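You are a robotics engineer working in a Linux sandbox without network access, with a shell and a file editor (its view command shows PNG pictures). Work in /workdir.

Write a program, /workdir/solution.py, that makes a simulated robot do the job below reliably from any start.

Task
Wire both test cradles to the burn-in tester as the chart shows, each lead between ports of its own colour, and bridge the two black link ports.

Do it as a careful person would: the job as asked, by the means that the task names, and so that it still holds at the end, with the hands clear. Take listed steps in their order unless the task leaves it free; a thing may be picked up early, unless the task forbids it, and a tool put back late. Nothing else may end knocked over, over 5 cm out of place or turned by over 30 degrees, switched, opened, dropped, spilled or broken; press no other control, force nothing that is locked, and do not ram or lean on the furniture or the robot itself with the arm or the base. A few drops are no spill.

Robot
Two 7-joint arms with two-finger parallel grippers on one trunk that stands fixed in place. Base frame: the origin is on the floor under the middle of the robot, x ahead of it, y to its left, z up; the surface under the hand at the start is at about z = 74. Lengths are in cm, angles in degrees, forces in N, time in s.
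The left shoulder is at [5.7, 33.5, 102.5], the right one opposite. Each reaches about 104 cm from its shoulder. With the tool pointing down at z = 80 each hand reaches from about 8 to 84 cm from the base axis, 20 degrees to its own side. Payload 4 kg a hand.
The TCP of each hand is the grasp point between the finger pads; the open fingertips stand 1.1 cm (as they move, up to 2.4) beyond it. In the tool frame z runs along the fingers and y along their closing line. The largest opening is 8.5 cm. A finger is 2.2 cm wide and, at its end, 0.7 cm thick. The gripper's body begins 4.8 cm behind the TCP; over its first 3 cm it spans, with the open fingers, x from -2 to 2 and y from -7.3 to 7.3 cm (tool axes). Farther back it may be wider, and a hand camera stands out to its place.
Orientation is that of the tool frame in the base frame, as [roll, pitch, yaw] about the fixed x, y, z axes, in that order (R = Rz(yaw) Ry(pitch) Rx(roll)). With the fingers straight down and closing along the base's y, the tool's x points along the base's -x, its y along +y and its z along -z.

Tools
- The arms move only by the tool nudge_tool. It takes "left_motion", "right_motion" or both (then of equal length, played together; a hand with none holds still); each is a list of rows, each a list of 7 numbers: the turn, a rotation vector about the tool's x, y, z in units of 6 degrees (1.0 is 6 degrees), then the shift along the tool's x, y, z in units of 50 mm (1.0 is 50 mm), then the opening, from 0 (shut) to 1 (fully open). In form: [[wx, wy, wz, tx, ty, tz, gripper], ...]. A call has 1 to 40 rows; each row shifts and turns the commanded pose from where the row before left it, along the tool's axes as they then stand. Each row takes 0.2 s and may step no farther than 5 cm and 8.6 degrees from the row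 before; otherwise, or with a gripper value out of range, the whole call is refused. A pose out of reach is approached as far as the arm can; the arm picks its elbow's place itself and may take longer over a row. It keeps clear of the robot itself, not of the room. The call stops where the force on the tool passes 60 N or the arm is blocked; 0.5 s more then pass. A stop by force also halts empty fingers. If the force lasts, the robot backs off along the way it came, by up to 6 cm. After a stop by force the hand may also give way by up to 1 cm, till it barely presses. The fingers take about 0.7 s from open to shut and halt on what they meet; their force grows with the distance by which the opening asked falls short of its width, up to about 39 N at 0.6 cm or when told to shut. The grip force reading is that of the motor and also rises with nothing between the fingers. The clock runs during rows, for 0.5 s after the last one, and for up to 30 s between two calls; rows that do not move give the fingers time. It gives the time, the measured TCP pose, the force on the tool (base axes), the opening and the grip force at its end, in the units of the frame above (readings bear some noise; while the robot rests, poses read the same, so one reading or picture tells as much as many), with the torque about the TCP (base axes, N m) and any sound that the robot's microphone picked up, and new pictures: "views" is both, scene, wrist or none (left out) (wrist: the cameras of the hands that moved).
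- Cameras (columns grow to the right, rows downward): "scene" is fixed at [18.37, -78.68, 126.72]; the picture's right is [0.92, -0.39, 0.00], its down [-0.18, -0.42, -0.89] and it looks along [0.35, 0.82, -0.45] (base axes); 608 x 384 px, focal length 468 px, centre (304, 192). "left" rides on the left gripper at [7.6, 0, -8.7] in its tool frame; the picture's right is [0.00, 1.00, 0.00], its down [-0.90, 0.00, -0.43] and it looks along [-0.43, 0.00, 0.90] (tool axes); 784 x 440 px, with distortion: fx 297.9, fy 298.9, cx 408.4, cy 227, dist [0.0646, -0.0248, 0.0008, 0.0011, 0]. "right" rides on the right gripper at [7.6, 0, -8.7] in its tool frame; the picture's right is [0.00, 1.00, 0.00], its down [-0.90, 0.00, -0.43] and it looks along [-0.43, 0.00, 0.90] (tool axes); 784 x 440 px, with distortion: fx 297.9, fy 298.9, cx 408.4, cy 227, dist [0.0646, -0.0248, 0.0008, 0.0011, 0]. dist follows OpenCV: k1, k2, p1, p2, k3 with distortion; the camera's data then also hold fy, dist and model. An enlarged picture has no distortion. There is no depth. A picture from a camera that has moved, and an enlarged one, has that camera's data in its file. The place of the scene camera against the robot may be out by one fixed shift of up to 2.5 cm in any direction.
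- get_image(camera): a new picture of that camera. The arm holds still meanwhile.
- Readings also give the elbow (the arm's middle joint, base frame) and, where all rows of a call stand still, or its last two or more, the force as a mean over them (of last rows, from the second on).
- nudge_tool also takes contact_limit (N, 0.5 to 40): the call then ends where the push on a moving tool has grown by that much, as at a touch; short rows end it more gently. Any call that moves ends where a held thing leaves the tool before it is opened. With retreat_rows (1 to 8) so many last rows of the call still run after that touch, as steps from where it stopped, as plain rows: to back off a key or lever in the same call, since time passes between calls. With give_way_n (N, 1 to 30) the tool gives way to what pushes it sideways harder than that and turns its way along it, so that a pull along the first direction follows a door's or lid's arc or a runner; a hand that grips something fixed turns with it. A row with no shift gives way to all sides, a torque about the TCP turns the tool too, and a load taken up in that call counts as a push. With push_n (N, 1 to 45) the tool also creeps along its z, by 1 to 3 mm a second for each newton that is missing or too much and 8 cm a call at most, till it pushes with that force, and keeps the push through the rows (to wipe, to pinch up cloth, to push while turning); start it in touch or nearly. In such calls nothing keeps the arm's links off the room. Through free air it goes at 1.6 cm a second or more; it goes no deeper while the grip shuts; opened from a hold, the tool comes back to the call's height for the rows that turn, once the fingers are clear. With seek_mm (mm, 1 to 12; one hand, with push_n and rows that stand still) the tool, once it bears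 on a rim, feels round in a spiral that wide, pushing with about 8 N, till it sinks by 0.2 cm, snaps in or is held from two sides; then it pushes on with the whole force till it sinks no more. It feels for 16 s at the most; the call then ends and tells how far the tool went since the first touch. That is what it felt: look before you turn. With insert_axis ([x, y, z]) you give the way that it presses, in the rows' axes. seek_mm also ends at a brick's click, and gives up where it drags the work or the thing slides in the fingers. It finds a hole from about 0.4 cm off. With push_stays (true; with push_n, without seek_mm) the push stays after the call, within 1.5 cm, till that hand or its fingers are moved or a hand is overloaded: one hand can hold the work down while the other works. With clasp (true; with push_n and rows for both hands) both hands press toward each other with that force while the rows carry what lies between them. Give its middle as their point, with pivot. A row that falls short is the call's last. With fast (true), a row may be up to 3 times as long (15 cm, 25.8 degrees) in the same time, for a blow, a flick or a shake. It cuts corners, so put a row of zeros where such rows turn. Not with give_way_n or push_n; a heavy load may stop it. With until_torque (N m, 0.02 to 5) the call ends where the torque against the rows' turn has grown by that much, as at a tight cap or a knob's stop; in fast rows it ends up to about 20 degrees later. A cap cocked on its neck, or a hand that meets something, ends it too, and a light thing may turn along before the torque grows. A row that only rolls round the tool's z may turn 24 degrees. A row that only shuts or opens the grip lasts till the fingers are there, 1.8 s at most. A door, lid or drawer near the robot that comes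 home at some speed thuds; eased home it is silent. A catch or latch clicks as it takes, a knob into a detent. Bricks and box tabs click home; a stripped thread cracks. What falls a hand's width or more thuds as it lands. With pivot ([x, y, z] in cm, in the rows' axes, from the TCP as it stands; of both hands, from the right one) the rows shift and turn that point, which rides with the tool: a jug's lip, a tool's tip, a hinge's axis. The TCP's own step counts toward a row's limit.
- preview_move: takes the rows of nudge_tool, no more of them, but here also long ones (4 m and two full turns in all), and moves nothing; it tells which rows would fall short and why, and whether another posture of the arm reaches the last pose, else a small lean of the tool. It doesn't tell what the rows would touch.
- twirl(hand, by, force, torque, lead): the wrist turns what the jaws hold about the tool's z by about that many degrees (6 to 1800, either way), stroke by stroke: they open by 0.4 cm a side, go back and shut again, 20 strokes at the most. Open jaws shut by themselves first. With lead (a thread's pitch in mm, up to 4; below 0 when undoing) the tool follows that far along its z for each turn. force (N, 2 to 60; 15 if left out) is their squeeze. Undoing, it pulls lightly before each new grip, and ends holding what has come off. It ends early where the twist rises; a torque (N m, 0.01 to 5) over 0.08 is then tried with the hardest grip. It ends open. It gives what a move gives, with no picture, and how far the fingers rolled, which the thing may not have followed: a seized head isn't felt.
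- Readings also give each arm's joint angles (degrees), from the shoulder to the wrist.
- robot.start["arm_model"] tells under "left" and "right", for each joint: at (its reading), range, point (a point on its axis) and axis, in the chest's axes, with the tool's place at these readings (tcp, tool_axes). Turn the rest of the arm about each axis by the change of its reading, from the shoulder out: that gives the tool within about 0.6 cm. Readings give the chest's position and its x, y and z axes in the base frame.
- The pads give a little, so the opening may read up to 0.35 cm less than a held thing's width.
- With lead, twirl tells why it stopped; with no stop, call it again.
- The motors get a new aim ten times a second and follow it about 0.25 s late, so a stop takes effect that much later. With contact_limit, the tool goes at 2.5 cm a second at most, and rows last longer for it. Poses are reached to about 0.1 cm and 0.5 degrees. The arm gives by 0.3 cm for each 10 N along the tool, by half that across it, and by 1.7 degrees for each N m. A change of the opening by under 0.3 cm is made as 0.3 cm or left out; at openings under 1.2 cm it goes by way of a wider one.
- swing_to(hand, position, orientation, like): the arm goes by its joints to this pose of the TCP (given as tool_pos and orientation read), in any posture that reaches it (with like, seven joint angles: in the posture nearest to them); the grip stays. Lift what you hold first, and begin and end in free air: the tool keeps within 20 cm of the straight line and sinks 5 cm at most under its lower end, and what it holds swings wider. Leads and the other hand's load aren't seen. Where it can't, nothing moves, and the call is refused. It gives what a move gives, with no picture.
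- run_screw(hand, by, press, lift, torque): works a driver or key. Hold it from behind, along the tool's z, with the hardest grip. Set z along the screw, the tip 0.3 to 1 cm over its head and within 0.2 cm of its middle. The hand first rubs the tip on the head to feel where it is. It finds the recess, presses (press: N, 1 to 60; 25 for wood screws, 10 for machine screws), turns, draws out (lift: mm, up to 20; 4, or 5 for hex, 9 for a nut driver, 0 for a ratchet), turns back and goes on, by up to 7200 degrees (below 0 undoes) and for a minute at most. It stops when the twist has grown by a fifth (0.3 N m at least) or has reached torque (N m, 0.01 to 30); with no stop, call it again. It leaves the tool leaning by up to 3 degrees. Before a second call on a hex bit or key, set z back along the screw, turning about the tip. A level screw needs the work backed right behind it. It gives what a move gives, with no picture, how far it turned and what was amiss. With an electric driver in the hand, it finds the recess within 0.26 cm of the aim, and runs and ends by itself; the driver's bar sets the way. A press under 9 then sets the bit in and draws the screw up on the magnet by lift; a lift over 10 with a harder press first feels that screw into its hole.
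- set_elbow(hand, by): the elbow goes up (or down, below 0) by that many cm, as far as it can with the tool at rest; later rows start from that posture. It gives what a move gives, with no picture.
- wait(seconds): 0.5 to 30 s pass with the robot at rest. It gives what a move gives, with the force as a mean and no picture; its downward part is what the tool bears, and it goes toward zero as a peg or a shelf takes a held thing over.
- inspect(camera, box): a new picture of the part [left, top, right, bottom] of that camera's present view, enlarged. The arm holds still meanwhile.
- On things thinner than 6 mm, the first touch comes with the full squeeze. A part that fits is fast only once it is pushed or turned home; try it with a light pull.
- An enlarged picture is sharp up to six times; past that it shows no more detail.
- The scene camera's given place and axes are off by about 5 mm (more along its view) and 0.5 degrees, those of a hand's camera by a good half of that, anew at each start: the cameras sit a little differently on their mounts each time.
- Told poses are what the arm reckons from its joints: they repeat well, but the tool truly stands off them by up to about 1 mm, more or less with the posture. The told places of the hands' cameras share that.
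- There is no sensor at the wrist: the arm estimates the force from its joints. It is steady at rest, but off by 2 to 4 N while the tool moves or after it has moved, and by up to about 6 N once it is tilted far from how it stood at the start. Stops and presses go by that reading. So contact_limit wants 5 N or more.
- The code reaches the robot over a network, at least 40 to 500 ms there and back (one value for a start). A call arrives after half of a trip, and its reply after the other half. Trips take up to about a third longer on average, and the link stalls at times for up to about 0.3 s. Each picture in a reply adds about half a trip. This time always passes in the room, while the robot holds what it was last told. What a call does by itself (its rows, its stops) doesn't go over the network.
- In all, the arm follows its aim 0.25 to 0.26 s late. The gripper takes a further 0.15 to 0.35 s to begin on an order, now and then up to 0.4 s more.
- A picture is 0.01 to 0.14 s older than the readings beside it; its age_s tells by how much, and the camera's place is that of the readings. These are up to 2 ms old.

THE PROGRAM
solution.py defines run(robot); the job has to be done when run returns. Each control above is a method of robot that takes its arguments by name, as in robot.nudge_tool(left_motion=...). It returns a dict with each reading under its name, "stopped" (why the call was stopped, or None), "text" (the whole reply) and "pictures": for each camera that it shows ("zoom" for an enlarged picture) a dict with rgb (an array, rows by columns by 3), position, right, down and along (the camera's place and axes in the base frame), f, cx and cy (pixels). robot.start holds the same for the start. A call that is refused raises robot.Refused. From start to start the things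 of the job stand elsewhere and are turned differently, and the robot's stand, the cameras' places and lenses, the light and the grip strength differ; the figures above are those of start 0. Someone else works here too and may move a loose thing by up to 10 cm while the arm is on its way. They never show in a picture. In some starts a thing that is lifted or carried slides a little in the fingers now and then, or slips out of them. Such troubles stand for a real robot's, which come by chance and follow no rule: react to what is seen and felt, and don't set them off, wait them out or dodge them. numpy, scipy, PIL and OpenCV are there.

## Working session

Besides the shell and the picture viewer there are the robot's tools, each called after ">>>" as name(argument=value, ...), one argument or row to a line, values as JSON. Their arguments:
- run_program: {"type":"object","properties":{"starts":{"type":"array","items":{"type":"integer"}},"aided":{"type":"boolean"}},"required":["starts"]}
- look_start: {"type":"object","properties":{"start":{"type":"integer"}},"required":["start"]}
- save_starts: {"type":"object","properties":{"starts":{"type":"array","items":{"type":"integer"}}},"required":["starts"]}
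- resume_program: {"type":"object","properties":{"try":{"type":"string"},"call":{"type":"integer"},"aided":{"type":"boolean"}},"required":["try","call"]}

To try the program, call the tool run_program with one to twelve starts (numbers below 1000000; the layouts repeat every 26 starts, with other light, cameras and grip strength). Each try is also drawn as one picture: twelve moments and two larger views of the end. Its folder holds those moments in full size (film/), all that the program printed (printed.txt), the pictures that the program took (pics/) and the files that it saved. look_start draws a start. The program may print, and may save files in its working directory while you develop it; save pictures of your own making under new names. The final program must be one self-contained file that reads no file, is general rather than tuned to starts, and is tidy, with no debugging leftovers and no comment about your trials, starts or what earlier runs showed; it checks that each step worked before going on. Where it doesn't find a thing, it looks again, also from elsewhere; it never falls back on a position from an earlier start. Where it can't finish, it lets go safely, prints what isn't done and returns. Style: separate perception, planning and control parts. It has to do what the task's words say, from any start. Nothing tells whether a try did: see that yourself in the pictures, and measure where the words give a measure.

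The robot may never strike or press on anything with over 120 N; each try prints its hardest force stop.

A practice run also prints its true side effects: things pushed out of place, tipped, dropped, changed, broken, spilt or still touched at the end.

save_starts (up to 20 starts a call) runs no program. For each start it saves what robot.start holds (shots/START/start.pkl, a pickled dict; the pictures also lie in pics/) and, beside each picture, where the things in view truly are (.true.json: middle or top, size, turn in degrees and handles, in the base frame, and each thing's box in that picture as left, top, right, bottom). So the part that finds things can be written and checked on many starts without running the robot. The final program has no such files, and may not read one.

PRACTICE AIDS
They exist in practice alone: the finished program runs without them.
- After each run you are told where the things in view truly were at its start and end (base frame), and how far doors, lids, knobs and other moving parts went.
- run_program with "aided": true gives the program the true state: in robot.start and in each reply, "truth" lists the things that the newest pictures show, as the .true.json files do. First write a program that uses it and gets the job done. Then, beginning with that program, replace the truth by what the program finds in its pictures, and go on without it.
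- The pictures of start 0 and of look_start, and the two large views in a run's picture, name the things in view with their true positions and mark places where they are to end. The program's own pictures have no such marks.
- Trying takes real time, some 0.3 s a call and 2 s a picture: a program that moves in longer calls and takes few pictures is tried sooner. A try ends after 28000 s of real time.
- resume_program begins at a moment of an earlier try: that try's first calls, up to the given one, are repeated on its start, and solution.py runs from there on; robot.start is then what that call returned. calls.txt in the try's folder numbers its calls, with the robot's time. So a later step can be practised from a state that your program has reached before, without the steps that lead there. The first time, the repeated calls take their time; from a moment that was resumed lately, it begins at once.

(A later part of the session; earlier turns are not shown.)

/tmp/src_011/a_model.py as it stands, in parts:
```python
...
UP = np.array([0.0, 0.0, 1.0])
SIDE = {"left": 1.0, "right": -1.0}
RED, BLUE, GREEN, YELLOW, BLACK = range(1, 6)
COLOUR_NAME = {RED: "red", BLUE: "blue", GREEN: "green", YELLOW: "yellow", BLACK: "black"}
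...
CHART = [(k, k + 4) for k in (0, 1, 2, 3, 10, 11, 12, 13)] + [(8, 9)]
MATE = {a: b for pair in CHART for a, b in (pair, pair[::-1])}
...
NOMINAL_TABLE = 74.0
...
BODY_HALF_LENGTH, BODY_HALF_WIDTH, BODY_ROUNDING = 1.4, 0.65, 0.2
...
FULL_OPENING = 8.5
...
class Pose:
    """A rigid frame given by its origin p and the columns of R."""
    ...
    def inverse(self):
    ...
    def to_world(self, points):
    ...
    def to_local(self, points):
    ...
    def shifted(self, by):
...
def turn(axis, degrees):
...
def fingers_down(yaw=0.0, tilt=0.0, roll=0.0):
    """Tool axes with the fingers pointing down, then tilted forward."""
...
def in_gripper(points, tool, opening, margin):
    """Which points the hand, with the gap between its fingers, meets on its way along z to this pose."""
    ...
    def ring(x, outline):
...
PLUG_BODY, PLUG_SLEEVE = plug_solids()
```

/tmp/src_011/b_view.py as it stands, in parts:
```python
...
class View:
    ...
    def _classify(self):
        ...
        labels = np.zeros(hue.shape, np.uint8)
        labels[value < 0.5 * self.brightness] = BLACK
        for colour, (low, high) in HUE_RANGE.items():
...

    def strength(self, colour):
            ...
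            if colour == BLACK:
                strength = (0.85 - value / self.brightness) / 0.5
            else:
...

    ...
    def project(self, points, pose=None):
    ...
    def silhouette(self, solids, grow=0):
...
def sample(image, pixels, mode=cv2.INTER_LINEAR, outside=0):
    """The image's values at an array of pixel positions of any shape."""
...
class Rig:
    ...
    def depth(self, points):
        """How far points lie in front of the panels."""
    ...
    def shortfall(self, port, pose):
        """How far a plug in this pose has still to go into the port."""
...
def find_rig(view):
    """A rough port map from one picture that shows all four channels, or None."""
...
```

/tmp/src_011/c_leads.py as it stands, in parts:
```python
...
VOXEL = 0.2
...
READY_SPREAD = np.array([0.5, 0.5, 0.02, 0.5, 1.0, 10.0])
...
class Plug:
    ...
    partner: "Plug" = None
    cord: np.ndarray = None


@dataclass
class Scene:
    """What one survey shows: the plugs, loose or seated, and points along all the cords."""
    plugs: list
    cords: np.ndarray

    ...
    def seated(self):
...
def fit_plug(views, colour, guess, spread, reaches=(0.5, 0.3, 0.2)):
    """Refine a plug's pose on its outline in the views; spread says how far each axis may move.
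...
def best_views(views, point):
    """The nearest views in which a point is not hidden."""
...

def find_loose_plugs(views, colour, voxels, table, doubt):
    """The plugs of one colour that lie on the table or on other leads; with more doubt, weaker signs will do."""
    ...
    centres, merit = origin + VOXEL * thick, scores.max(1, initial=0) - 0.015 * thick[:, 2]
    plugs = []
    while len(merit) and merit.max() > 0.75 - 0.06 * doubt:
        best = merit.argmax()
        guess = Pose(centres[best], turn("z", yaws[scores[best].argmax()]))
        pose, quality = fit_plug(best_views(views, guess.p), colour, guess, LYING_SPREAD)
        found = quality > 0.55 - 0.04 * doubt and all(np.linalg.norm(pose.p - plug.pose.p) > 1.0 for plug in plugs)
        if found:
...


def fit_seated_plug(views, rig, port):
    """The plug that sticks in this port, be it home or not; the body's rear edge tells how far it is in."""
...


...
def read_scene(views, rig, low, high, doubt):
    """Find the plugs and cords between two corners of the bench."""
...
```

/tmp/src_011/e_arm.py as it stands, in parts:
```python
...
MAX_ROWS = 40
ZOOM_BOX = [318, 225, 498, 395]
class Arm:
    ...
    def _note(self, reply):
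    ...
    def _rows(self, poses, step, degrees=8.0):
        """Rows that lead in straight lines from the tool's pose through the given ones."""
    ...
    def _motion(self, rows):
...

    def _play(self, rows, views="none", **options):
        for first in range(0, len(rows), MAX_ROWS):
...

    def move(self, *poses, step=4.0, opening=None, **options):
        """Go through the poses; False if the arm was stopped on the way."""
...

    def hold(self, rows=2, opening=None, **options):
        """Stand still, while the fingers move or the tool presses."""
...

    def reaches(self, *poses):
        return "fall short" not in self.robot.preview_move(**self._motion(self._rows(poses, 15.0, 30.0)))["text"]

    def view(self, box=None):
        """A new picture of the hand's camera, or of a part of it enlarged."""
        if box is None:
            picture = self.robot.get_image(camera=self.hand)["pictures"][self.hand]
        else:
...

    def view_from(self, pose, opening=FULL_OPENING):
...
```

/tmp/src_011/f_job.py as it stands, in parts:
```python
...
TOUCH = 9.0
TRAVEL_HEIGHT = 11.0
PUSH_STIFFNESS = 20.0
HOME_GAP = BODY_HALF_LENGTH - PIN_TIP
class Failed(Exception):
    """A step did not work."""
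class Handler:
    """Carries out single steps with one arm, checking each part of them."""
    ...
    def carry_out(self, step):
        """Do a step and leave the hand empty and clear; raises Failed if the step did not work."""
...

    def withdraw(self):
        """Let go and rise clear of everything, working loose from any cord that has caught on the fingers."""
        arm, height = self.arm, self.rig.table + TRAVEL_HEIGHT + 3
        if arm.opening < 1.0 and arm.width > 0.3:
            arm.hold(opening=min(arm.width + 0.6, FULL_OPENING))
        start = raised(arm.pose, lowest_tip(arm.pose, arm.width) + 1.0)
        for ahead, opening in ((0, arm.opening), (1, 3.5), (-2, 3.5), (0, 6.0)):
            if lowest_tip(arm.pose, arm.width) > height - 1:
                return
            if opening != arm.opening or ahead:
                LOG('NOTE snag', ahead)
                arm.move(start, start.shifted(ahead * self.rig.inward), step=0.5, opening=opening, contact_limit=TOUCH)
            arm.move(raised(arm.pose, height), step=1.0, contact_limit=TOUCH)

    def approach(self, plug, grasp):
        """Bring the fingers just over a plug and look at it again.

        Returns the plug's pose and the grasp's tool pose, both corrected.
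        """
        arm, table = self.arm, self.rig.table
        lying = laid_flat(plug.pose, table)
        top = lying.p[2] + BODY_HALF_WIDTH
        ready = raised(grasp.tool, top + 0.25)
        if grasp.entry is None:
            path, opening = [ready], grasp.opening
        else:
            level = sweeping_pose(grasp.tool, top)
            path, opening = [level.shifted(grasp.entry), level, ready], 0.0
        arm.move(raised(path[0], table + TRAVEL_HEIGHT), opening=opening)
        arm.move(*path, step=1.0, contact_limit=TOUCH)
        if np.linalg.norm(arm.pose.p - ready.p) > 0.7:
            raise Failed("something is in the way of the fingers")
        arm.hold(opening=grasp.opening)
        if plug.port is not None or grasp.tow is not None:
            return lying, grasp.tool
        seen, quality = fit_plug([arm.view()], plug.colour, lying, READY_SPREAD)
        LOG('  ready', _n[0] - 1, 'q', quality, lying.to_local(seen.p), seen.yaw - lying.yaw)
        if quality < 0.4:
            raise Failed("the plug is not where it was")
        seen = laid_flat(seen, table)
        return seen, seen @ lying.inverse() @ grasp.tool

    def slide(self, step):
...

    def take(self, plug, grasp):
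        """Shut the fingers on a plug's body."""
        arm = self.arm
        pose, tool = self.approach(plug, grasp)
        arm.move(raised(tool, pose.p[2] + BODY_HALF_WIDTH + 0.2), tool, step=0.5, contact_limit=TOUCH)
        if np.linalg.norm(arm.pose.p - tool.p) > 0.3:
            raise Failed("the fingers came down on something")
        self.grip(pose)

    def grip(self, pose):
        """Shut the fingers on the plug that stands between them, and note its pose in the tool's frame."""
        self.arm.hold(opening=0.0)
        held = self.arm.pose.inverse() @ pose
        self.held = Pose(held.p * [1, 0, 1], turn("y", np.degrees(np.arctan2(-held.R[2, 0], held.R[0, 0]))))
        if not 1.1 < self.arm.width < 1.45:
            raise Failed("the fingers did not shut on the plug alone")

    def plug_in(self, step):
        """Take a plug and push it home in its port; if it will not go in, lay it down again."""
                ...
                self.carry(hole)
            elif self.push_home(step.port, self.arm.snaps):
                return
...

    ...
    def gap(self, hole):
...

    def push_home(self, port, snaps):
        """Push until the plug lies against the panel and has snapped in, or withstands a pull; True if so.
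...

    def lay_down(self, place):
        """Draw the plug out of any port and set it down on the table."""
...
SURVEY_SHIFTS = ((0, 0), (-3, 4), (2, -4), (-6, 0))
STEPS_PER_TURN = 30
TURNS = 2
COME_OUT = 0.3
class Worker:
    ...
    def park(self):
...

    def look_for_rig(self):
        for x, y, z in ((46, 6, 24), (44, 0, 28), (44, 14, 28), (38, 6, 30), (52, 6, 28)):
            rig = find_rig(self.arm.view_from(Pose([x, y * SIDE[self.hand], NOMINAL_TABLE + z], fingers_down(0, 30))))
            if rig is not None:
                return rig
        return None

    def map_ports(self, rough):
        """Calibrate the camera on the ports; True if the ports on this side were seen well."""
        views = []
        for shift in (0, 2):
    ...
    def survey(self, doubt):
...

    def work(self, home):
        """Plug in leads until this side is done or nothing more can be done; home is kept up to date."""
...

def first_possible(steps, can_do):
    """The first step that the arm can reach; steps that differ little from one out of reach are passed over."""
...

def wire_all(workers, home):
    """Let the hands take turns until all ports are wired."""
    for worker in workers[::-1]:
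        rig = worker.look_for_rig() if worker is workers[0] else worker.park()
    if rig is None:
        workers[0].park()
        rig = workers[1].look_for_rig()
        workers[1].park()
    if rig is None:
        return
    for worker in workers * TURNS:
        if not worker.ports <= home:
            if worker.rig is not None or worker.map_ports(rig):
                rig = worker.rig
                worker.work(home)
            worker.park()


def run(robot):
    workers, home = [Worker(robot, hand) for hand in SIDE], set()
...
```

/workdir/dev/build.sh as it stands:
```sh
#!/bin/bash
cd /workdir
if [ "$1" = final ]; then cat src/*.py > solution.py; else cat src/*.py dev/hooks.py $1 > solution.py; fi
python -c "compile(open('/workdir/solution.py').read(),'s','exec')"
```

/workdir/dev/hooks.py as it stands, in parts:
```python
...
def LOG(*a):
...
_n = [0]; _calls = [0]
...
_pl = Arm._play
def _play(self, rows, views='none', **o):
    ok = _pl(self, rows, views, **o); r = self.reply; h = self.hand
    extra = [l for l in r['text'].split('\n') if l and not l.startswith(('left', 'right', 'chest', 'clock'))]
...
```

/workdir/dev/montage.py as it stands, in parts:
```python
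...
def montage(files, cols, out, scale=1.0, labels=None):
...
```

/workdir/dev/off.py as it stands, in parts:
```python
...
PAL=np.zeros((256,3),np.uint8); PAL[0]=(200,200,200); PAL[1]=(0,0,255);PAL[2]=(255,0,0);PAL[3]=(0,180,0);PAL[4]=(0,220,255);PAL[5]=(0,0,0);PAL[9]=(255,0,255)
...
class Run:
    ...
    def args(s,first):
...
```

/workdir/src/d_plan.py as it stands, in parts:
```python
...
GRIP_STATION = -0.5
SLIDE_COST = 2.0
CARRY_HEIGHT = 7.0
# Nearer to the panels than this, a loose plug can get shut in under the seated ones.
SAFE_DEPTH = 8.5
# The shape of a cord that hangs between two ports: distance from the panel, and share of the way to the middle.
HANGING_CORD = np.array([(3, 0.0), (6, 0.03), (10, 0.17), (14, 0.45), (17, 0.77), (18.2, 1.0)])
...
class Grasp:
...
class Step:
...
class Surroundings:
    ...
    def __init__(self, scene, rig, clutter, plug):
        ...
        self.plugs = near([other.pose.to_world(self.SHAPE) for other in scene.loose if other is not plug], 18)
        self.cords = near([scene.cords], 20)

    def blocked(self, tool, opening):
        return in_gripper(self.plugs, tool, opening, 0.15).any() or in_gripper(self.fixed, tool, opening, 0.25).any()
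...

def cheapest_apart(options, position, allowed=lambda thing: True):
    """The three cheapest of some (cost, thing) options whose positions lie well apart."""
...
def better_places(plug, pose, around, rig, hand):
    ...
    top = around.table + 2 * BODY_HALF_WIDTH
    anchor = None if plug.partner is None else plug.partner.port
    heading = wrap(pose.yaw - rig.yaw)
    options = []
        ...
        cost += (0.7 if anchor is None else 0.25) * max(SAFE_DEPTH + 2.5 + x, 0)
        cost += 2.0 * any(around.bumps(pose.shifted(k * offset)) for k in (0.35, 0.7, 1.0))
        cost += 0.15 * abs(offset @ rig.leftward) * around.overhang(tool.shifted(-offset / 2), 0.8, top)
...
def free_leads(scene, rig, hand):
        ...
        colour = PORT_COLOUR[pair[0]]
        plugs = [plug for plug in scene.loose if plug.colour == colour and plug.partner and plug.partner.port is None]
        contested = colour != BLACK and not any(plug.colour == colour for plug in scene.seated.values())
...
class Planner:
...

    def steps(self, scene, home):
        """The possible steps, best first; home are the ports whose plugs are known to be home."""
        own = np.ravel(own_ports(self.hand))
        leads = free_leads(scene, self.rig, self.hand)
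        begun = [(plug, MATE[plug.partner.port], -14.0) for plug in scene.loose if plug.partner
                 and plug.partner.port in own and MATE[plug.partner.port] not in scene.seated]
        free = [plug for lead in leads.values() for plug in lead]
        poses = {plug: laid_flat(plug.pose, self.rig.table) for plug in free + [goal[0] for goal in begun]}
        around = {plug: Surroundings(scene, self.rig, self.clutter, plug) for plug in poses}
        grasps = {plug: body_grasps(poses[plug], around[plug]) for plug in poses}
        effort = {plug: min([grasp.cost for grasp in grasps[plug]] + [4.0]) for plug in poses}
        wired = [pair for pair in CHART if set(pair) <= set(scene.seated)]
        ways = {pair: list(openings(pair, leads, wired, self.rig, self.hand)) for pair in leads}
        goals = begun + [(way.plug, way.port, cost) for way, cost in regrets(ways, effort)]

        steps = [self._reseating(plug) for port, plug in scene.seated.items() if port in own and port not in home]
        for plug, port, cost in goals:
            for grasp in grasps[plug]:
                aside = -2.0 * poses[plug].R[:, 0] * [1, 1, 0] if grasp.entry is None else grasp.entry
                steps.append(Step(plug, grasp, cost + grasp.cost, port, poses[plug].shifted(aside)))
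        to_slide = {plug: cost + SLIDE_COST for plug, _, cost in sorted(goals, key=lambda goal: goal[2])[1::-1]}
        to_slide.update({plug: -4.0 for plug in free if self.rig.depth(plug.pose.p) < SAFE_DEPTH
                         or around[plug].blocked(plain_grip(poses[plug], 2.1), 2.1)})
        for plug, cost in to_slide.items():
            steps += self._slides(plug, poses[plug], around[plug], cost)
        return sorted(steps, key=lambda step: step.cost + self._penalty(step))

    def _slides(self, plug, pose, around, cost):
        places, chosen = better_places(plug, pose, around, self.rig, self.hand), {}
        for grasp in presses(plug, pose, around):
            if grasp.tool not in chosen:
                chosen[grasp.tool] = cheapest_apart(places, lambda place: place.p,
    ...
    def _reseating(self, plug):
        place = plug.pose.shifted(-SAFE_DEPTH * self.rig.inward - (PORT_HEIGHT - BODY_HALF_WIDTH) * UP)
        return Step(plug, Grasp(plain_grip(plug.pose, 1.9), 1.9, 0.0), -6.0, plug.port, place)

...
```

```bash
cd /workdir; python - <<'E'
def sub(p,a,b,new):
    s=open(p).read(); i=s.index(a); j=s.index(b,i) if b else len(s); open(p,'w').write(s[:i]+new+s[j:])
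def rep(p,a,b):
    s=open(p).read(); assert s.count(a)==1,(p,a,s.count(a)); open(p,'w').write(s.replace(a,b))
p='src/f_job.py'
sub(p,'    def withdraw(self):','    def approach(','''    def withdraw(self):
        """Let go and rise clear; if a cord has caught on the fingers, go down again and slacken it."""
        arm, rig = self.arm, self.rig
        if self.held is not None:
            arm.hold(opening=min(max(arm.width, 1.0) + 0.6, FULL_OPENING))
            self.held = None
        low, height = arm.pose, rig.table + TRAVEL_HEIGHT + 3
        room = np.clip(rig.depth(low.p) - SAFE_DEPTH, 0, 6)
        for ahead, limit in ((None, TOUCH), (room / 2, TOUCH), (room, TOUCH), (-2, TOUCH), (room / 2, 2 * TOUCH)):
            if ahead is not None:
                LOG('NOTE snag', ahead)
                arm.move(low, low.shifted(ahead * rig.inward), step=0.5, contact_limit=limit)
            arm.move(raised(arm.pose, height), step=1.0, contact_limit=limit)
            if lowest_tip(arm.pose, arm.width) > height - 1:
                return

''')
sub(p,'    def approach(','    def take(','''    def approach(self, plug, grasp):
        """Bring the fingers just over a plug, pushing aside the cords that hang there."""
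        arm, table = self.arm, self.rig.table
        top = laid_flat(plug.pose, table).p[2] + BODY_HALF_WIDTH
        ready = raised(grasp.tool, top + 0.25)
        if grasp.entry is None:
            path, opening = [ready], grasp.opening
        else:
            level = sweeping_pose(grasp.tool, top)
            path, opening = [level.shifted(grasp.entry), level, ready], 0.0
        arm.move(raised(path[0], table + TRAVEL_HEIGHT), opening=opening)
        arm.move(*path, step=1.0, contact_limit=TOUCH)
        if np.linalg.norm(arm.pose.p - ready.p) > 0.7:
            raise Failed("something is in the way of the fingers")

    def slide(self, step):
        """Press the fingertips on a plug or on its cord and slide it to a better place."""
        arm, tool = self.arm, step.grasp.tool
        self.approach(step.plug, step.grasp)
        arm.move(tool.shifted(0.2 * UP), tool, step=0.5, contact_limit=TOUCH)
        start, goal = arm.pose, slid_tool(step.grasp, laid_flat(step.plug.pose, self.rig.table), step.place)
        free = arm.move(*[start] * 6, Pose([*goal.p[:2], start.p[2]], goal.R), step=0.4, push_n=8, contact_limit=15)
        arm.move(arm.pose.shifted(UP), step=0.5)
        if not free or np.linalg.norm(arm.force[:2]) > 6:
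            LOG('NOTE taut', free, np.linalg.norm(arm.pose.p - start.p), arm.force)
            arm.move(arm.pose.shifted((start.p - arm.pose.p) * [0.4, 0.4, 0]), step=0.5, contact_limit=TOUCH)

''')
sub(p,'    def take(','    def grip(','''    def take(self, plug, grasp):
        """Look at a plug once more from just over it, and shut the fingers on its body."""
        arm, pose, tool = self.arm, laid_flat(plug.pose, self.rig.table), grasp.tool
        self.approach(plug, grasp)
        arm.hold(opening=grasp.opening)
        if plug.port is None:
            seen, quality = fit_plug([arm.view()], plug.colour, pose, READY_SPREAD)
            LOG('  ready', _n[0] - 1, 'q', quality, pose.to_local(seen.p), seen.yaw - pose.yaw)
            if quality < 0.4:
                raise Failed("the plug is not where it was")
            seen = laid_flat(seen, self.rig.table)
            pose, tool = seen, seen @ pose.inverse() @ tool
        arm.move(raised(tool, pose.p[2] + BODY_HALF_WIDTH + 0.2), tool, step=0.5, contact_limit=TOUCH)
        if np.linalg.norm(arm.pose.p - tool.p) > 0.3:
            raise Failed("the fingers came down on something")
        self.grip(pose)

''')
rep(p,'''            elif self.push_home(step.port, self.arm.snaps):''','''            elif self.push_home(step.port, self.arm.snaps, regripped=True):''')
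sub(p,'    def push_home(','    def lay_down(','''    def push_home(self, port, snaps, regripped=False):
        """Push until the plug lies against the panel and has snapped in; True if so.

        A plug that jams or stays silent is gripped anew where it sticks. After
        that it may also prove to be home by withstanding a pull.
        """
        arm, inward, hole = self.arm, self.rig.inward, self.rig.ports[port]
        fast = False
        for overshoot, limit in ((1.2, 34), (1.8, 40), (2.0, 40), (2.0, 40)):
            arm.move(arm.pose.shifted((self.gap(hole) - HOME_GAP + overshoot) * inward), step=0.3, contact_limit=limit)
            LOG('  HOME', port, self.gap(hole) - HOME_GAP, arm.snaps > snaps, arm.force)
            arm.move(arm.pose.shifted(-max(-arm.force @ inward - 3, 0) / PUSH_STIFFNESS * inward), step=0.5)
            plug = fit_seated_plug([arm.view(ZOOM_BOX)], self.rig, port)
            felt, seen = self.gap(hole) - HOME_GAP, self.rig.shortfall(port, plug.pose)
            LOG('  relaxed', _n[0] - 1, felt, seen, arm.force)
            flush = max(felt, 0) + seen < 0.45
            if flush and (fast or arm.snaps > snaps):
                return True
            if max(felt, seen) > 1.0:
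                break
            if flush and regripped:
                fast = self.withstands_pull()
            else:
                self.regrip(plug.pose)
                regripped = True
        return False

    def withstands_pull(self):
        start = self.arm.pose
        self.arm.move(start.shifted(-0.9 * self.rig.inward), step=0.2)
        LOG('NOTE pull', (start.p - self.arm.pose.p) @ self.rig.inward, self.arm.force @ self.rig.inward)
        return (start.p - self.arm.pose.p) @ self.rig.inward < 0.4

    def regrip(self, pose):
        LOG('NOTE regrip')
        self.arm.hold(opening=SNUG_OPENING)
        self.arm.move(plain_grip(pose, SNUG_OPENING), step=0.4, contact_limit=TOUCH)
        self.grip(pose)

''')
rep(p,'TURNS = 2','TURNS = 3')
sub(p,'    def look_for_rig(self):','    def map_ports(','''    def look_for_rig(self):
        """A rough port map, or None."""
        for x, y, z in ((46, 6, 24), (44, 0, 28), (44, 14, 28), (38, 6, 30), (52, 6, 28)):
            rig = find_rig(self.arm.view_from(Pose([x, y * SIDE[self.hand], NOMINAL_TABLE + z], fingers_down(0, 30))))
            if rig is not None:
                return rig
        self.park()
        return None

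''')
sub(p,'    def work(self, home):','def first_possible','''    def check(self, scene, home):
        """Strike from home the ports on this side whose plugs are missing or stand out."""
        LOG('OUT', *[(port, port in scene.seated and round(self.rig.shortfall(port, scene.seated[port].pose), 2)) for port in self.ports & home if port not in scene.seated or self.rig.shortfall(port, scene.seated[port].pose) > 0.26])
        home -= {port for port in self.ports if port not in scene.seated
                 or self.rig.shortfall(port, scene.seated[port].pose) > self.allowance.get(port, COME_OUT)}

    def work(self, home):
        """Plug in leads until this side is done or nothing more can be done; True if anything was touched."""
        handler, doubt, touched = Handler(self.arm, self.rig), 0, False
        for _ in range(STEPS_PER_TURN):
            scene = self.survey(doubt)
            self.check(scene, home)
            if self.ports <= home:
                break
            steps = self.planner.steps(scene, home)
            step = first_possible(steps, handler.can_do)
            if step is None:
                LOG('NOSTEP', len(steps))
                doubt += 1
                if doubt == len(SURVEY_SHIFTS):
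                    break
                continue
            doubt, touched = 0, True
            LOG('STEP', COLOUR_NAME[step.plug.colour], step.plug.pose.p, round(step.plug.pose.yaw), 'port', step.port, 'cost', step.cost, step.grasp.cost, 'open', step.grasp.opening, 'tip', lowest_tip(step.grasp.tool, 1.3) - self.rig.table, 'entry', step.grasp.entry, 'place', step.place.p, 'tow', step.grasp.tow is not None, 'rank', [s is step for s in steps].index(True))
            self.planner.tried.append(step)
            try:
                handler.carry_out(step)
            except Failed as reason:
                LOG('FAILED', reason)
                continue
            if step.port is not None:
                home.add(step.port)
                self.allowance[step.port] = COME_OUT + 0.1 * (step.plug.port is not None)
        return touched


''')
sub(p,'def wire_all(','def run(','''def wire_all(workers, home):
    """Let the hands take turns until all ports are wired and a last look has found nothing amiss."""
    rig = workers[0].look_for_rig() or workers[1].look_for_rig()
    if rig is None:
        return
    for worker in workers * TURNS:
        touched = False
        if worker.rig is not None or worker.map_ports(rig):
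            rig = worker.rig
            touched = worker.work(home)
        worker.park()
        if home == set(MATE) and not touched:
            return


''')
rep(p,'''    wire_all(workers, home)
''','''    for worker in workers:
        worker.park()
    wire_all(workers, home)
''')
p='src/e_arm.py'
sub(p,'    def _play(','    def move(','''    def _play(self, rows, **options):
        for first in range(0, len(rows), MAX_ROWS):
            try:
                reply = self.robot.nudge_tool(**self._motion(rows[first:first + MAX_ROWS]), views="none", **options)
            except self.robot.Refused:
                return False
            self._note(reply)
            if reply["stopped"]:
                return False
        return True

''')
sub(p,'    def reaches(','    def view(','''    def reaches(self, *poses):
        try:
            return "fall short" not in self.robot.preview_move(**self._motion(self._rows(poses, 15.0, 30.0)))["text"]
        except self.robot.Refused:
            return False

''')
rep('dev/hooks.py',"""def _play(self, rows, views='none', **o):
    ok = _pl(self, rows, views, **o);""","""def _play(self, rows, **o):
    before = self.reply; ok = _pl(self, rows, **o)
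    if self.reply is before: LOG('NOTE REFUSED')
    pass;""")
p='src/d_plan.py'
rep(p,'SLIDE_COST = 2.0\n','SNUG_OPENING = 1.9\n')
rep(p,'CARRY_HEIGHT = 7.0\n','''CARRY_HEIGHT = 7.0
# What is added to the cost of a step for its purpose: the lower, the sooner it comes.
MAKE_ROOM, FINISH_LEAD, RESEAT, TIDY, SLIDE = -15.0, -14.0, -6.0, -4.0, 2.0
''')
rep(p,'''        self.cords = near([scene.cords], 20)
''','''        self.cords = near([scene.cords], 20)
        self.sprung = near([other.pose.p for other in scene.loose if other is not plug and other.anchor is not None], 18)
''')
rep(p,'''    anchor = None if plug.partner is None else plug.partner.port
    heading =''','''    anchor, heading = plug.anchor,''')
rep(p,'''        cost += 2.0 * any(around.bumps(''','''        cost += 0.6 * np.maximum(5 - np.linalg.norm(around.sprung - place.p, axis=1), 0).sum()
        cost += 2.0 * any(around.bumps(''')
rep(p,'''plug.colour == colour and plug.partner and plug.partner.port is None]''','''plug.colour == colour and plug.partner and plug.anchor is None]''')
sub(p,'    def steps(self, scene, home):','    def _slides(','''    def steps(self, scene, home):
        """The possible steps, best first; home are the ports whose plugs are known to be home."""
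        rig, own = self.rig, np.ravel(own_ports(self.hand))
        leads = free_leads(scene, rig, self.hand)
        free = [plug for lead in leads.values() for plug in lead]
        begun = [plug for plug in scene.loose if plug.anchor in own and MATE[plug.anchor] not in scene.seated]
        poses = {plug: laid_flat(plug.pose, rig.table) for plug in scene.loose}
        around = {plug: Surroundings(scene, rig, self.clutter, plug) for plug in scene.loose}
        grasps = {plug: body_grasps(poses[plug], around[plug]) for plug in free + begun}
        effort = {plug: min([grasp.cost for grasp in grasps[plug]] + [4.0]) for plug in free}
        wired = [pair for pair in CHART if set(pair) <= set(scene.seated)]
        ways = {pair: list(openings(pair, leads, wired, rig, self.hand)) for pair in leads}
        goals = [(plug, MATE[plug.anchor], FINISH_LEAD) for plug in begun]
        goals += [(way.plug, way.port, cost) for way, cost in regrets(ways, effort)]

        steps = [self._reseating(plug) for port, plug in scene.seated.items() if port in own and port not in home]
        for plug, port, cost in goals:
            for grasp in grasps[plug]:
                aside = -2.0 * poses[plug].R[:, 0] * [1, 1, 0] if grasp.entry is None else grasp.entry
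                steps.append(Step(plug, grasp, cost + grasp.cost, port, poses[plug].shifted(aside)))

        to_slide = {plug: cost + SLIDE for plug, _, cost in sorted(goals, key=lambda goal: goal[2])[1::-1]}
        to_slide.update({plug: TIDY for plug in free if rig.depth(plug.pose.p) < SAFE_DEPTH
                         or around[plug].blocked(plain_grip(poses[plug], 2.1), 2.1)})
        to_slide.update({other: MAKE_ROOM for plug in begun if not grasps[plug] for other in scene.loose
                         if other is not plug and crowds(other.pose, poses[plug])})
        for plug, cost in to_slide.items():
            steps += self._slides(plug, poses[plug], around[plug], cost)
        return sorted(steps, key=lambda step: step.cost + self._penalty(step))

''')
rep(p,'Grasp(plain_grip(plug.pose, 1.9), 1.9, 0.0), -6.0,','Grasp(plain_grip(plug.pose, SNUG_OPENING), SNUG_OPENING, 0.0), RESEAT,')
rep(p,'''def cheapest_apart(''','''def crowds(other, pose):
    """Whether a plug in the other pose leaves no room for the fingers round one in this pose."""
    return in_gripper(other.to_world(Surroundings.SHAPE), plain_grip(pose, 2.1), 2.1, 0.15).any()


def cheapest_apart(''')
rep('src/c_leads.py','''    cord: np.ndarray = None

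''','''    cord: np.ndarray = None

    @property
    def anchor(self):
        """The port in which the lead's other plug sticks, if it does."""
        return None if self.partner is None else self.partner.port

''')
E
dev/build.sh; cd dev; python t8.py 011_start109:74 011_start109:183 011_start116:179 011_start112:135 011_start115:49; python -c "
import numpy as np; print(None in np.ravel([(0,4)]))"
```

```text
011_start109 74 1.2s 1972 
    blue [56.1 -2.1] -8 None -12.4 g0.2 None [52.34 -3.54] 
    black [54.2 -0.6] 3 None -11.2 g0.2 None [54.04  1.86] 
    blue [56.1 -2.1] -8 None -10.9 g1.7 None [52.34 -3.54] ('TOW', array([48.68, -0.74]))
011_start109 183 0.6s 732 
    blue [56.2 -2.2] -16 None -13.0 g0.1 None [50.36 -3.65] 
    blue [56.2 -2.2] -16 None -11.4 g1.8 None [50.36 -3.65] ('TOW', array([50.9 , -0.68]))
    black [54.8 -0.6] -2 None -11.3 g0.2 None [53.65  1.63] 
011_start116 179 0.0s 0 [('blu', [54.0, -6.0], -8, True), ('blu', [56.0, -2.0], -7, True), ('yel', [56.0, -10.0], 3, False)]
011_start112 135 0.4s 300 
    blue [66.  12.1] -40 None -2.8 g3.8 [-3.12  4.53  0.  ] [60.14 13.23] ('TOW', array([57.29, 14.59]))
011_start115 47 1.2s 2376 
    black [58.1  7.9] -35 9 -14.0 g0.0 None  
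    black [58.1  7.9] -35 None -10.6 g0.1 None [57.95  6.4 ] 
    black [58.1  7.9] -35 None -9.2 g1.1 None [55.52 13.32] ('TOW', array([54.79, 10.17]))
False
```

```bash
cd /workdir/dev; grep -E "^SCENE" ../runs/011_start116/log.txt | grep -v "bla(" | cut -c1-12 | tr '\n' ' '; cat > t13.py <<'E'
from off import *
# t13.py run:first colour x y : why a plug is not found
n,i=sys.argv[1].split(':'); R=Run(n); colour=int(sys.argv[2]); at=np.array([float(sys.argv[3]),float(sys.argv[4]),74.65])
views,rig,low,high,d=R.args(min(R.S,key=lambda x:abs(x[0][0]-int(i)))[0][0])
_f=fit_plug
def fit_plug(v,c,g,s,**k):
    p,q=_f(v,c,g,s,**k)
    if c==colour: print('fit',g.p,round(g.yaw),'->',p.p,round(p.yaw),round(q,2),[x.index for x in v])
    return p,q
sc=read_scene(views,rig,low,high,d)
ims=[]
for v in best_views(views,at):
    c=v.project(at).astype(int); a=cv2.getRectSubPix(bgr(v),(100,100),tuple(map(float,c))); b=cv2.getRectSubPix(PAL[v.labels],(100,100),tuple(map(float,c)))
    ims+=[cv2.resize(x,None,fx=2,fy=2) for x in (a,b)]
montage(ims,8,'/workdir/view/m1.png',1,['']*8)
E
python t13.py 011_start116:167 5 57 -1
```

```text
SCENE 54 cpu SCENE 64 cpu SCENE 81 cpu SCENE 91 cpu SCENE 101 cp SCENE 108 cp SCENE 118 cp SCENE 124 cp SCENE 134 cp SCENE 144 cp SCENE 150 cp SCENE 157 cp SCENE 167 cp SCENE 173 cp SCENE 186 cp SCENE 192 cp SCENE 205 cp SCENE 211 cp SCENE 224 cp SCENE 230 cp SCENE 324 cp SCENE 331 cp SCENE 341 cp SCENE 351 cp SCENE 362 cp SCENE 372 cp SCENE 382 cp SCENE 392 cp SCENE 402 cp SCENE 412 cp 
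```

View /workdir/view/m1.png

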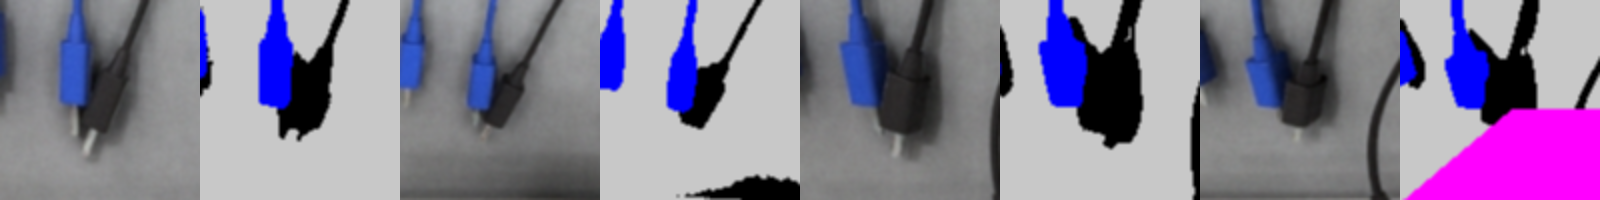

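```bash
cd /workdir/dev; cat > t14.py <<'E'
from off import *
import re
# black plug levels, per run and hand: body, cord, and 0.35 cm round the body
for d in sorted(glob.glob('/workdir/runs/011*')):
    n=d.split('/')[-1]; R=Run(n); l=next(l for l in open(d+'/log.txt') if l.startswith('SCENE'))
    views,rig,low,high,_=R.args(int(l.split()[1])); out=[]
    P=[Pose([float(a),float(b),74.65],turn('z',float(y))) for a,b,y in re.findall(r'bla\((-?[\d.]+),(-?[\d.]+),-?[\d.]+\|(-?\d+)',l)]
    body=[];ring=[];tab=[];cord=[]
    for p in P:
        for v in best_views(views,p.p):
            val=v.hsv[...,2]/v.brightness; sil=lambda g:v.silhouette([p.to_world(PLUG_BODY),p.to_world(PLUG_SLEEVE)],g)
            inner=cv2.erode(sil(0).astype(np.uint8),np.ones((5,5)))>0; ok=~v.fingers&(v.hsv[...,1]<0.3)
            if (inner&ok).sum()<10: continue
            body.append(np.percentile(val[inner&ok],[50,90])); ring.append(np.percentile(val[sil(5)&~sil(2)&ok],[15,50])); tab.append(np.median(val[sil(25)&~sil(15)&ok]))
            cord.append(sample(val,v.project(p.to_world([[-3.5,y,-0.35] for y in np.arange(-.5,.5,.05)]))).min())
    print(n[-3:],len(P),'body',np.mean(body,0),np.max(body,0),'cord %.2f %.2f'%(np.mean(cord),np.max(cord)),'ring',np.mean(ring,0),np.min(ring,0),'table %.2f %.2f'%(np.mean(tab),np.min(tab)))
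E
python t14.py
```

```text
105 2 body [0.32 0.37] [0.38 0.42] cord 0.26 0.32 ring [0.7  0.86] [0.57 0.81] table 0.99 0.93
106 2 body [0.34 0.38] [0.36 0.42] cord 0.30 0.35 ring [0.75 0.92] [0.67 0.78] table 1.05 0.97
107 2 body [0.29 0.33] [0.34 0.39] cord 0.26 0.34 ring [0.62 0.75] [0.55 0.71] table 0.89 0.84
108 2 body [0.3  0.33] [0.35 0.4 ] cord 0.25 0.31 ring [0.63 0.74] [0.5 0.7] table 0.88 0.79
109 2 body [0.3  0.35] [0.35 0.41] cord 0.24 0.32 ring [0.66 0.78] [0.52 0.65] table 0.92 0.78
110 2 body [0.29 0.35] [0.36 0.43] cord 0.26 0.29 ring [0.64 0.76] [0.59 0.7 ] table 0.87 0.79
111 2 body [0.31 0.33] [0.35 0.39] cord 0.26 0.30 ring [0.71 0.83] [0.59 0.8 ] table 0.94 0.79
112 2 body [0.31 0.34] [0.36 0.41] cord 0.27 0.32 ring [0.65 0.79] [0.52 0.71] table 0.94 0.79
113 2 body [0.31 0.35] [0.34 0.38] cord 0.25 0.30 ring [0.63 0.77] [0.57 0.69] table 0.92 0.85
114 2 body [0.28 0.32] [0.33 0.37] cord 0.29 0.39 ring [0.66 0.8 ] [0.57 0.72] table 0.90 0.80
115 2 body [0.29 0.33] [0.34 0.39] cord 0.26 0.32 ring [0.6  0.71] [0.5  0.61] table 0.88 0.84
116 2 body [0.3  0.33] [0.33 0.36] cord 0.26 0.31 ring [0.6  0.75] [0.46 0.62] table 0.91 0.83
```

```bash
cd /workdir/dev; nproc; cat > t15.py <<'E'
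import os; os.environ['OMP_NUM_THREADS']=os.environ['OPENBLAS_NUM_THREADS']='1'
from off import *
import re,multiprocessing as mp
# black plug detection over stored scenes
def job(n):
    cv2.setNumThreads(1); R=Run(n); out=[]; done=0; k=0
    for l in open(f'/workdir/runs/{n}/log.txt'):
        if l.startswith('SCENE'):
            i=int(l.split()[1]); k+=1
            if k%2: continue
            views,rig,low,high,_=R.args(i); c=rig.frame.p[1]; low=low.copy(); high=high.copy(); low[1]=max(low[1],c-16); high[1]=min(high[1],c+18)
            sc=read_scene(views,rig,low,high,0); b=[p for p in sc.plugs if p.colour==BLACK]
            if sum(p.port is not None for p in b)==2: break
            out.append((i,len(b),[round(p.quality,2) for p in b if p.port is None],all(p.partner for p in b)))
    return n,out
with mp.Pool(4) as P:
    allq=[];N=0
    for n,out in P.map(job,[d.split('/')[-1] for d in sorted(glob.glob('/workdir/runs/011*'))],1):
        bad=[(i,k,q) for i,k,q,pr in out if k!=2 or not pr]; allq+=[x for o in out for x in o[2]]; N+=len(out)
        if bad: print(n[-3:],bad)
    print(N,len(allq),np.percentile(allq,[5,25,50]))
E
python t15.py; sed -i 's/labels\[value < 0.5 \* self.brightness\]/labels[value < 0.44 * self.brightness]/' ../src/b_view.py; python t15.py; sed -i 's|strength = (0.85 - value / self.brightness) / 0.5|strength = (0.72 - value / self.brightness) / 0.4|' ../src/b_view.py; python t15.py
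```

```text
2
116 [(64, 1, []), (81, 1, []), (101, 1, []), (118, 1, []), (134, 1, []), (150, 1, []), (167, 1, []), (179, 1, []), (192, 1, []), (205, 1, []), (217, 1, []), (230, 1, [])]
87 116 [0.66 0.85 0.92]
109 [(275, 1, []), (331, 1, []), (345, 1, [])]
116 [(64, 1, []), (81, 1, []), (101, 1, []), (118, 1, []), (134, 1, []), (150, 1, []), (167, 1, []), (179, 1, []), (192, 1, []), (205, 1, []), (217, 1, []), (230, 1, [])]
87 113 [0.66 0.84 0.91]
109 [(275, 1, []), (331, 1, []), (345, 1, [])]
116 [(64, 1, []), (81, 1, []), (101, 1, []), (118, 1, []), (134, 1, []), (150, 1, []), (167, 1, []), (192, 1, []), (205, 1, []), (230, 1, [])]
87 115 [0.68 0.88 0.93]
```

```bash
cd /workdir/dev; cat > t16.py <<'E'
from off import *
import inspect
src=open('/workdir/src/c_leads.py').read(); a=src.index('def find_loose_plugs'); b=src.index('def fit_seated_plug')
ims=[]
exec(src[a:b].replace("    plugs = []\n","    plugs = []\n    if colour==BLACK: dbg(filled,origin,centres,merit,scores,yaws)\n"))
def dbg(filled,origin,centres,merit,scores,yaws):
    near=np.linalg.norm(centres[:,:2]-at,axis=1)<2.5
    if near.any(): k=np.flatnonzero(near)[merit[near].argmax()]; print(merit[k],centres[k],yaws[scores[k].argmax()])
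    else: print('none thick')
    c=((at-origin[:2])/VOXEL).astype(int)
    for z in (0,2,4): ims.append(cv2.resize(np.dstack([np.pad(filled[:,:,z],30)[c[0]+10:c[0]+50,c[1]+10:c[1]+50][::-1,::-1]*255]*3),None,fx=4,fy=4,interpolation=0))
for a,x,y in (('011_start116:167',57,-1),('011_start116:101',57,-1),('011_start109:275',55,-1),('011_start109:345',54,-2)):
    n,i=a.split(':'); at=np.array([x,y]); R=Run(n); read_scene(*R.args(int(i))[:4],0)
montage(ims,12,'/workdir/view/m1.png',1,['']*12)
E
python t16.py
```

```text
Traceback (most recent call last):
  File "/workdir/dev/t16.py", line 14, in <module>
    montage(ims,12,'/workdir/view/m1.png',1,['']*12)
    ~~~~~~~^^^^^^^^^^^^^^^^^^^^^^^^^^^^^^^^^^^^^^^^^
  File "/workdir/dev/montage.py", line 4, in montage
    h=max(i.shape[0] for i in ims); w=max(i.shape[1] for i in ims)
ValueError: max() iterable argument is empty
```

View /workdir/view/m1.png

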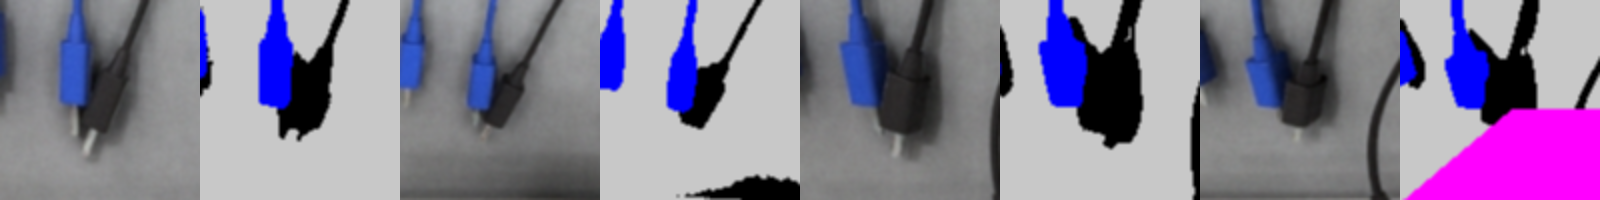

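```bash
cd /workdir/dev; cat > t16.py <<'E'
import off
from off import *
src=open('/workdir/src/c_leads.py').read(); a=src.index('def find_loose_plugs'); b=src.index('def fit_seated_plug')
ims=[]
exec(src[a:b].replace("    plugs = []\n","    plugs = []\n    if colour==BLACK: dbg(filled,origin,centres,merit,scores,yaws)\n").replace("        found =","        if colour==BLACK: print('  fit',guess.p,round(guess.yaw),pose.p,round(pose.yaw),round(quality,2))\n        found ="))
off.find_loose_plugs=find_loose_plugs
def dbg(filled,origin,centres,merit,scores,yaws):
    near=np.linalg.norm(centres[:,:2]-at,axis=1)<2.5
    if near.any(): k=np.flatnonzero(near)[merit[near].argmax()]; print(merit[k],centres[k],yaws[scores[k].argmax()])
    else: print('none thick')
    c=((at-origin[:2])/VOXEL).astype(int)
    for z in (0,2,4): ims.append(cv2.resize(np.dstack([np.pad(filled[:,:,z],30)[c[0]+10:c[0]+50,c[1]+10:c[1]+50][::-1,::-1]*255]*3),None,fx=4,fy=4,interpolation=0))
for a,x,y in (('011_start116:167',57,-1),('011_start116:101',57,-1),('011_start109:275',55,-1),('011_start109:345',54,-2)):
    n,i=a.split(':'); at=np.array([x,y]); R=Run(n); read_scene(*R.args(int(i))[:4],0)
montage(ims,12,'/workdir/view/m1.png',1,['']*12)
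E
python t16.py
```

```text
1.2999999999999998 [57.19 -0.95 74.7 ] -30
  fit [57.19 -0.95 74.7 ] -30 [56.98 -0.83 74.66] -27 0.52
  fit [55.99 -0.35 74.7 ] 170 [56.06 -0.58 74.79] 168 0.42
  fit [57.79 -0.55 74.7 ] -10 [57.47 -0.7  74.02] -20 0.42
  fit [58.19 -1.35 74.7 ] -40 [57.75 -1.05 74.31] -31 0.31
  fit [54.99  0.05 74.7 ] 170 [55.04 -0.26 74.83] 171 0.27
1.2999999999999998 [57.19 -0.95 74.7 ] -30
  fit [57.19 -0.95 74.7 ] -30 [56.99 -0.84 74.66] -27 0.53
  fit [55.79 -0.15 74.7 ] 150 [56.2  -0.46 74.62] 146 0.35
  fit [58.19 -1.35 74.7 ] -40 [57.73 -1.04 74.34] -31 0.29
  fit [57.39 -0.35 74.7 ] -10 [57.27 -0.62 74.18] -18 0.4
  fit [55.59 -0.75 74.7 ] -180 [56.02 -0.56 74.77] 167 0.4
none thick
  fit [ 45.54 -47.76  75.9 ] -150 [ 45.14 -47.87  76.37] -163 0.34
  fit [ 47.14 -45.36  74.7 ] 100 [ 46.86 -45.41  74.91] 106 0.15
  fit [ 51.74 -47.36  74.7 ] -120 [ 51.58 -46.85  74.45] -105 0.27
  fit [ 38.74 -45.76  74.7 ] 140 [ 38.72 -45.69  74.61] 124 0.25
  fit [ 44.74 -45.96  75.1 ] -170 [ 44.74 -46.37  74.61] 171 0.24
  fit [ 44.14 -45.36  75.1 ] 100 [ 44.11 -45.69  74.93] 84 0.23
  fit [ 52.74 -46.96  74.7 ] 20 [ 52.92 -47.05  74.46] 19 0.21
  fit [ 46.34 -44.56  75.1 ] 130 [ 46.44 -45.12  74.77] 127 0.17
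  fit [ 39.54 -45.56  75.1 ] -10 [ 39.46 -45.78  74.86] -6 0.32
  fit [ 52.74 -48.36  75.9 ] -120 [ 52.68 -47.82  76.35] -128 0.33
  fit [ 44.94 -47.36  75.9 ] -70 [ 44.77 -47.7   75.92] -54 0.23
  fit [ 37.74 -45.36  74.7 ] 150 [ 37.63 -45.7   75.02] 178 0.21
  fit [ 39.74 -46.36  74.7 ] -30 [ 39.52 -46.3   74.3 ] -21 0.42
  fit [ 45.74 -48.36  75.1 ] -140 [ 46.09 -48.42  75.42] -141 0.25
0.6797619047619048 [53.34 -1.96 74.7 ] -180
  fit [ 38.54 -45.96  74.7 ] 140 [ 38.59 -46.23  74.89] 139 0.38
  fit [ 45.54 -48.16  75.5 ] -150 [ 45.24 -47.87  76.33] -164 0.27
  fit [ 47.14 -45.36  74.7 ] 100 [ 46.89 -45.61  74.76] 109 0.19
  fit [ 44.14 -45.96  74.7 ] 120 [ 44.15 -47.07  74.37] 107 0.25
  fit [ 51.94 -47.36  74.7 ] -160 [ 52.18 -47.24  74.78] -164 0.2
  fit [ 38.54 -45.16  75.1 ] 130 [ 38.64 -45.61  75.25] 128 0.32
  fit [ 45.54 -47.16  75.9 ] -40 [ 45.66 -46.76  76.75] -27 0.27
  fit [ 39.54 -46.36  74.7 ] -40 [ 39.34 -46.36  74.6 ] -40 0.19
  fit [ 44.94 -45.96  74.7 ] -170 [ 44.76 -46.47  74.26] 175 0.22
  fit [ 44.94 -47.76  75.9 ] -170 [ 45.11 -47.81  76.33] -172 0.31
  fit [ 46.34 -44.96  74.7 ] 120 [ 46.48 -45.43  74.57] 122 0.2
  fit [ 37.74 -45.16  75.1 ] 150 [ 37.67 -45.65  75.08] 176 0.25
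  fit [ 52.74 -48.16  75.5 ] -20 [ 52.81 -48.27  75.85] -21 0.24
```

View /workdir/view/m1.png

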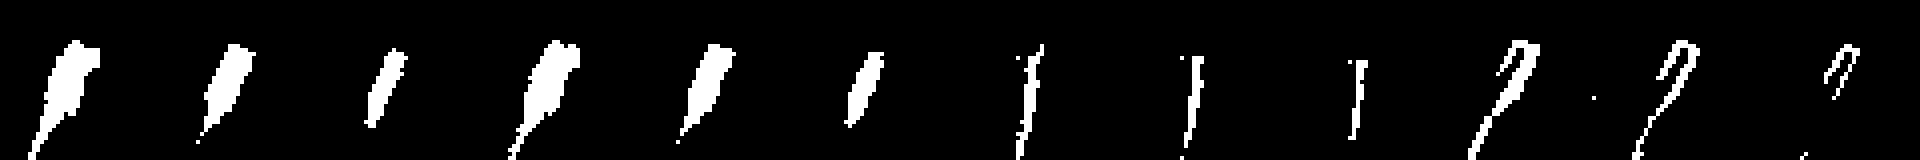

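```bash
cd /workdir/dev; sed -i 's/labels\[value < 0.44 \* self.brightness\]/labels[value < 0.52 * self.brightness]/' ../src/b_view.py; sed -i 's|strength = (0.72 - value / self.brightness) / 0.4|strength = (0.8 - value / self.brightness) / 0.45 - 2 * np.maximum(saturation - 0.3, 0)|' ../src/b_view.py; python t15.py; sed -i 's|found = quality > 0.55 - 0.04 \* doubt and all(np.linalg.norm(pose.p - plug.pose.p) > 1.0 for plug in plugs)|needed = 0.55 - 0.04 * doubt - 0.3 * max(merit[best] - 1, 0)\n        found = quality > needed and all(np.linalg.norm(pose.p - plug.pose.p) > 1.0 for plug in plugs)|' ../src/c_leads.py; python t15.py
```

```text
116 [(118, 1, []), (230, 1, [])]
87 126 [0.59 0.83 0.92]
87 128 [0.58 0.82 0.92]
```

```bash
cd /workdir; dev/build.sh
```

```text
(no output)
```

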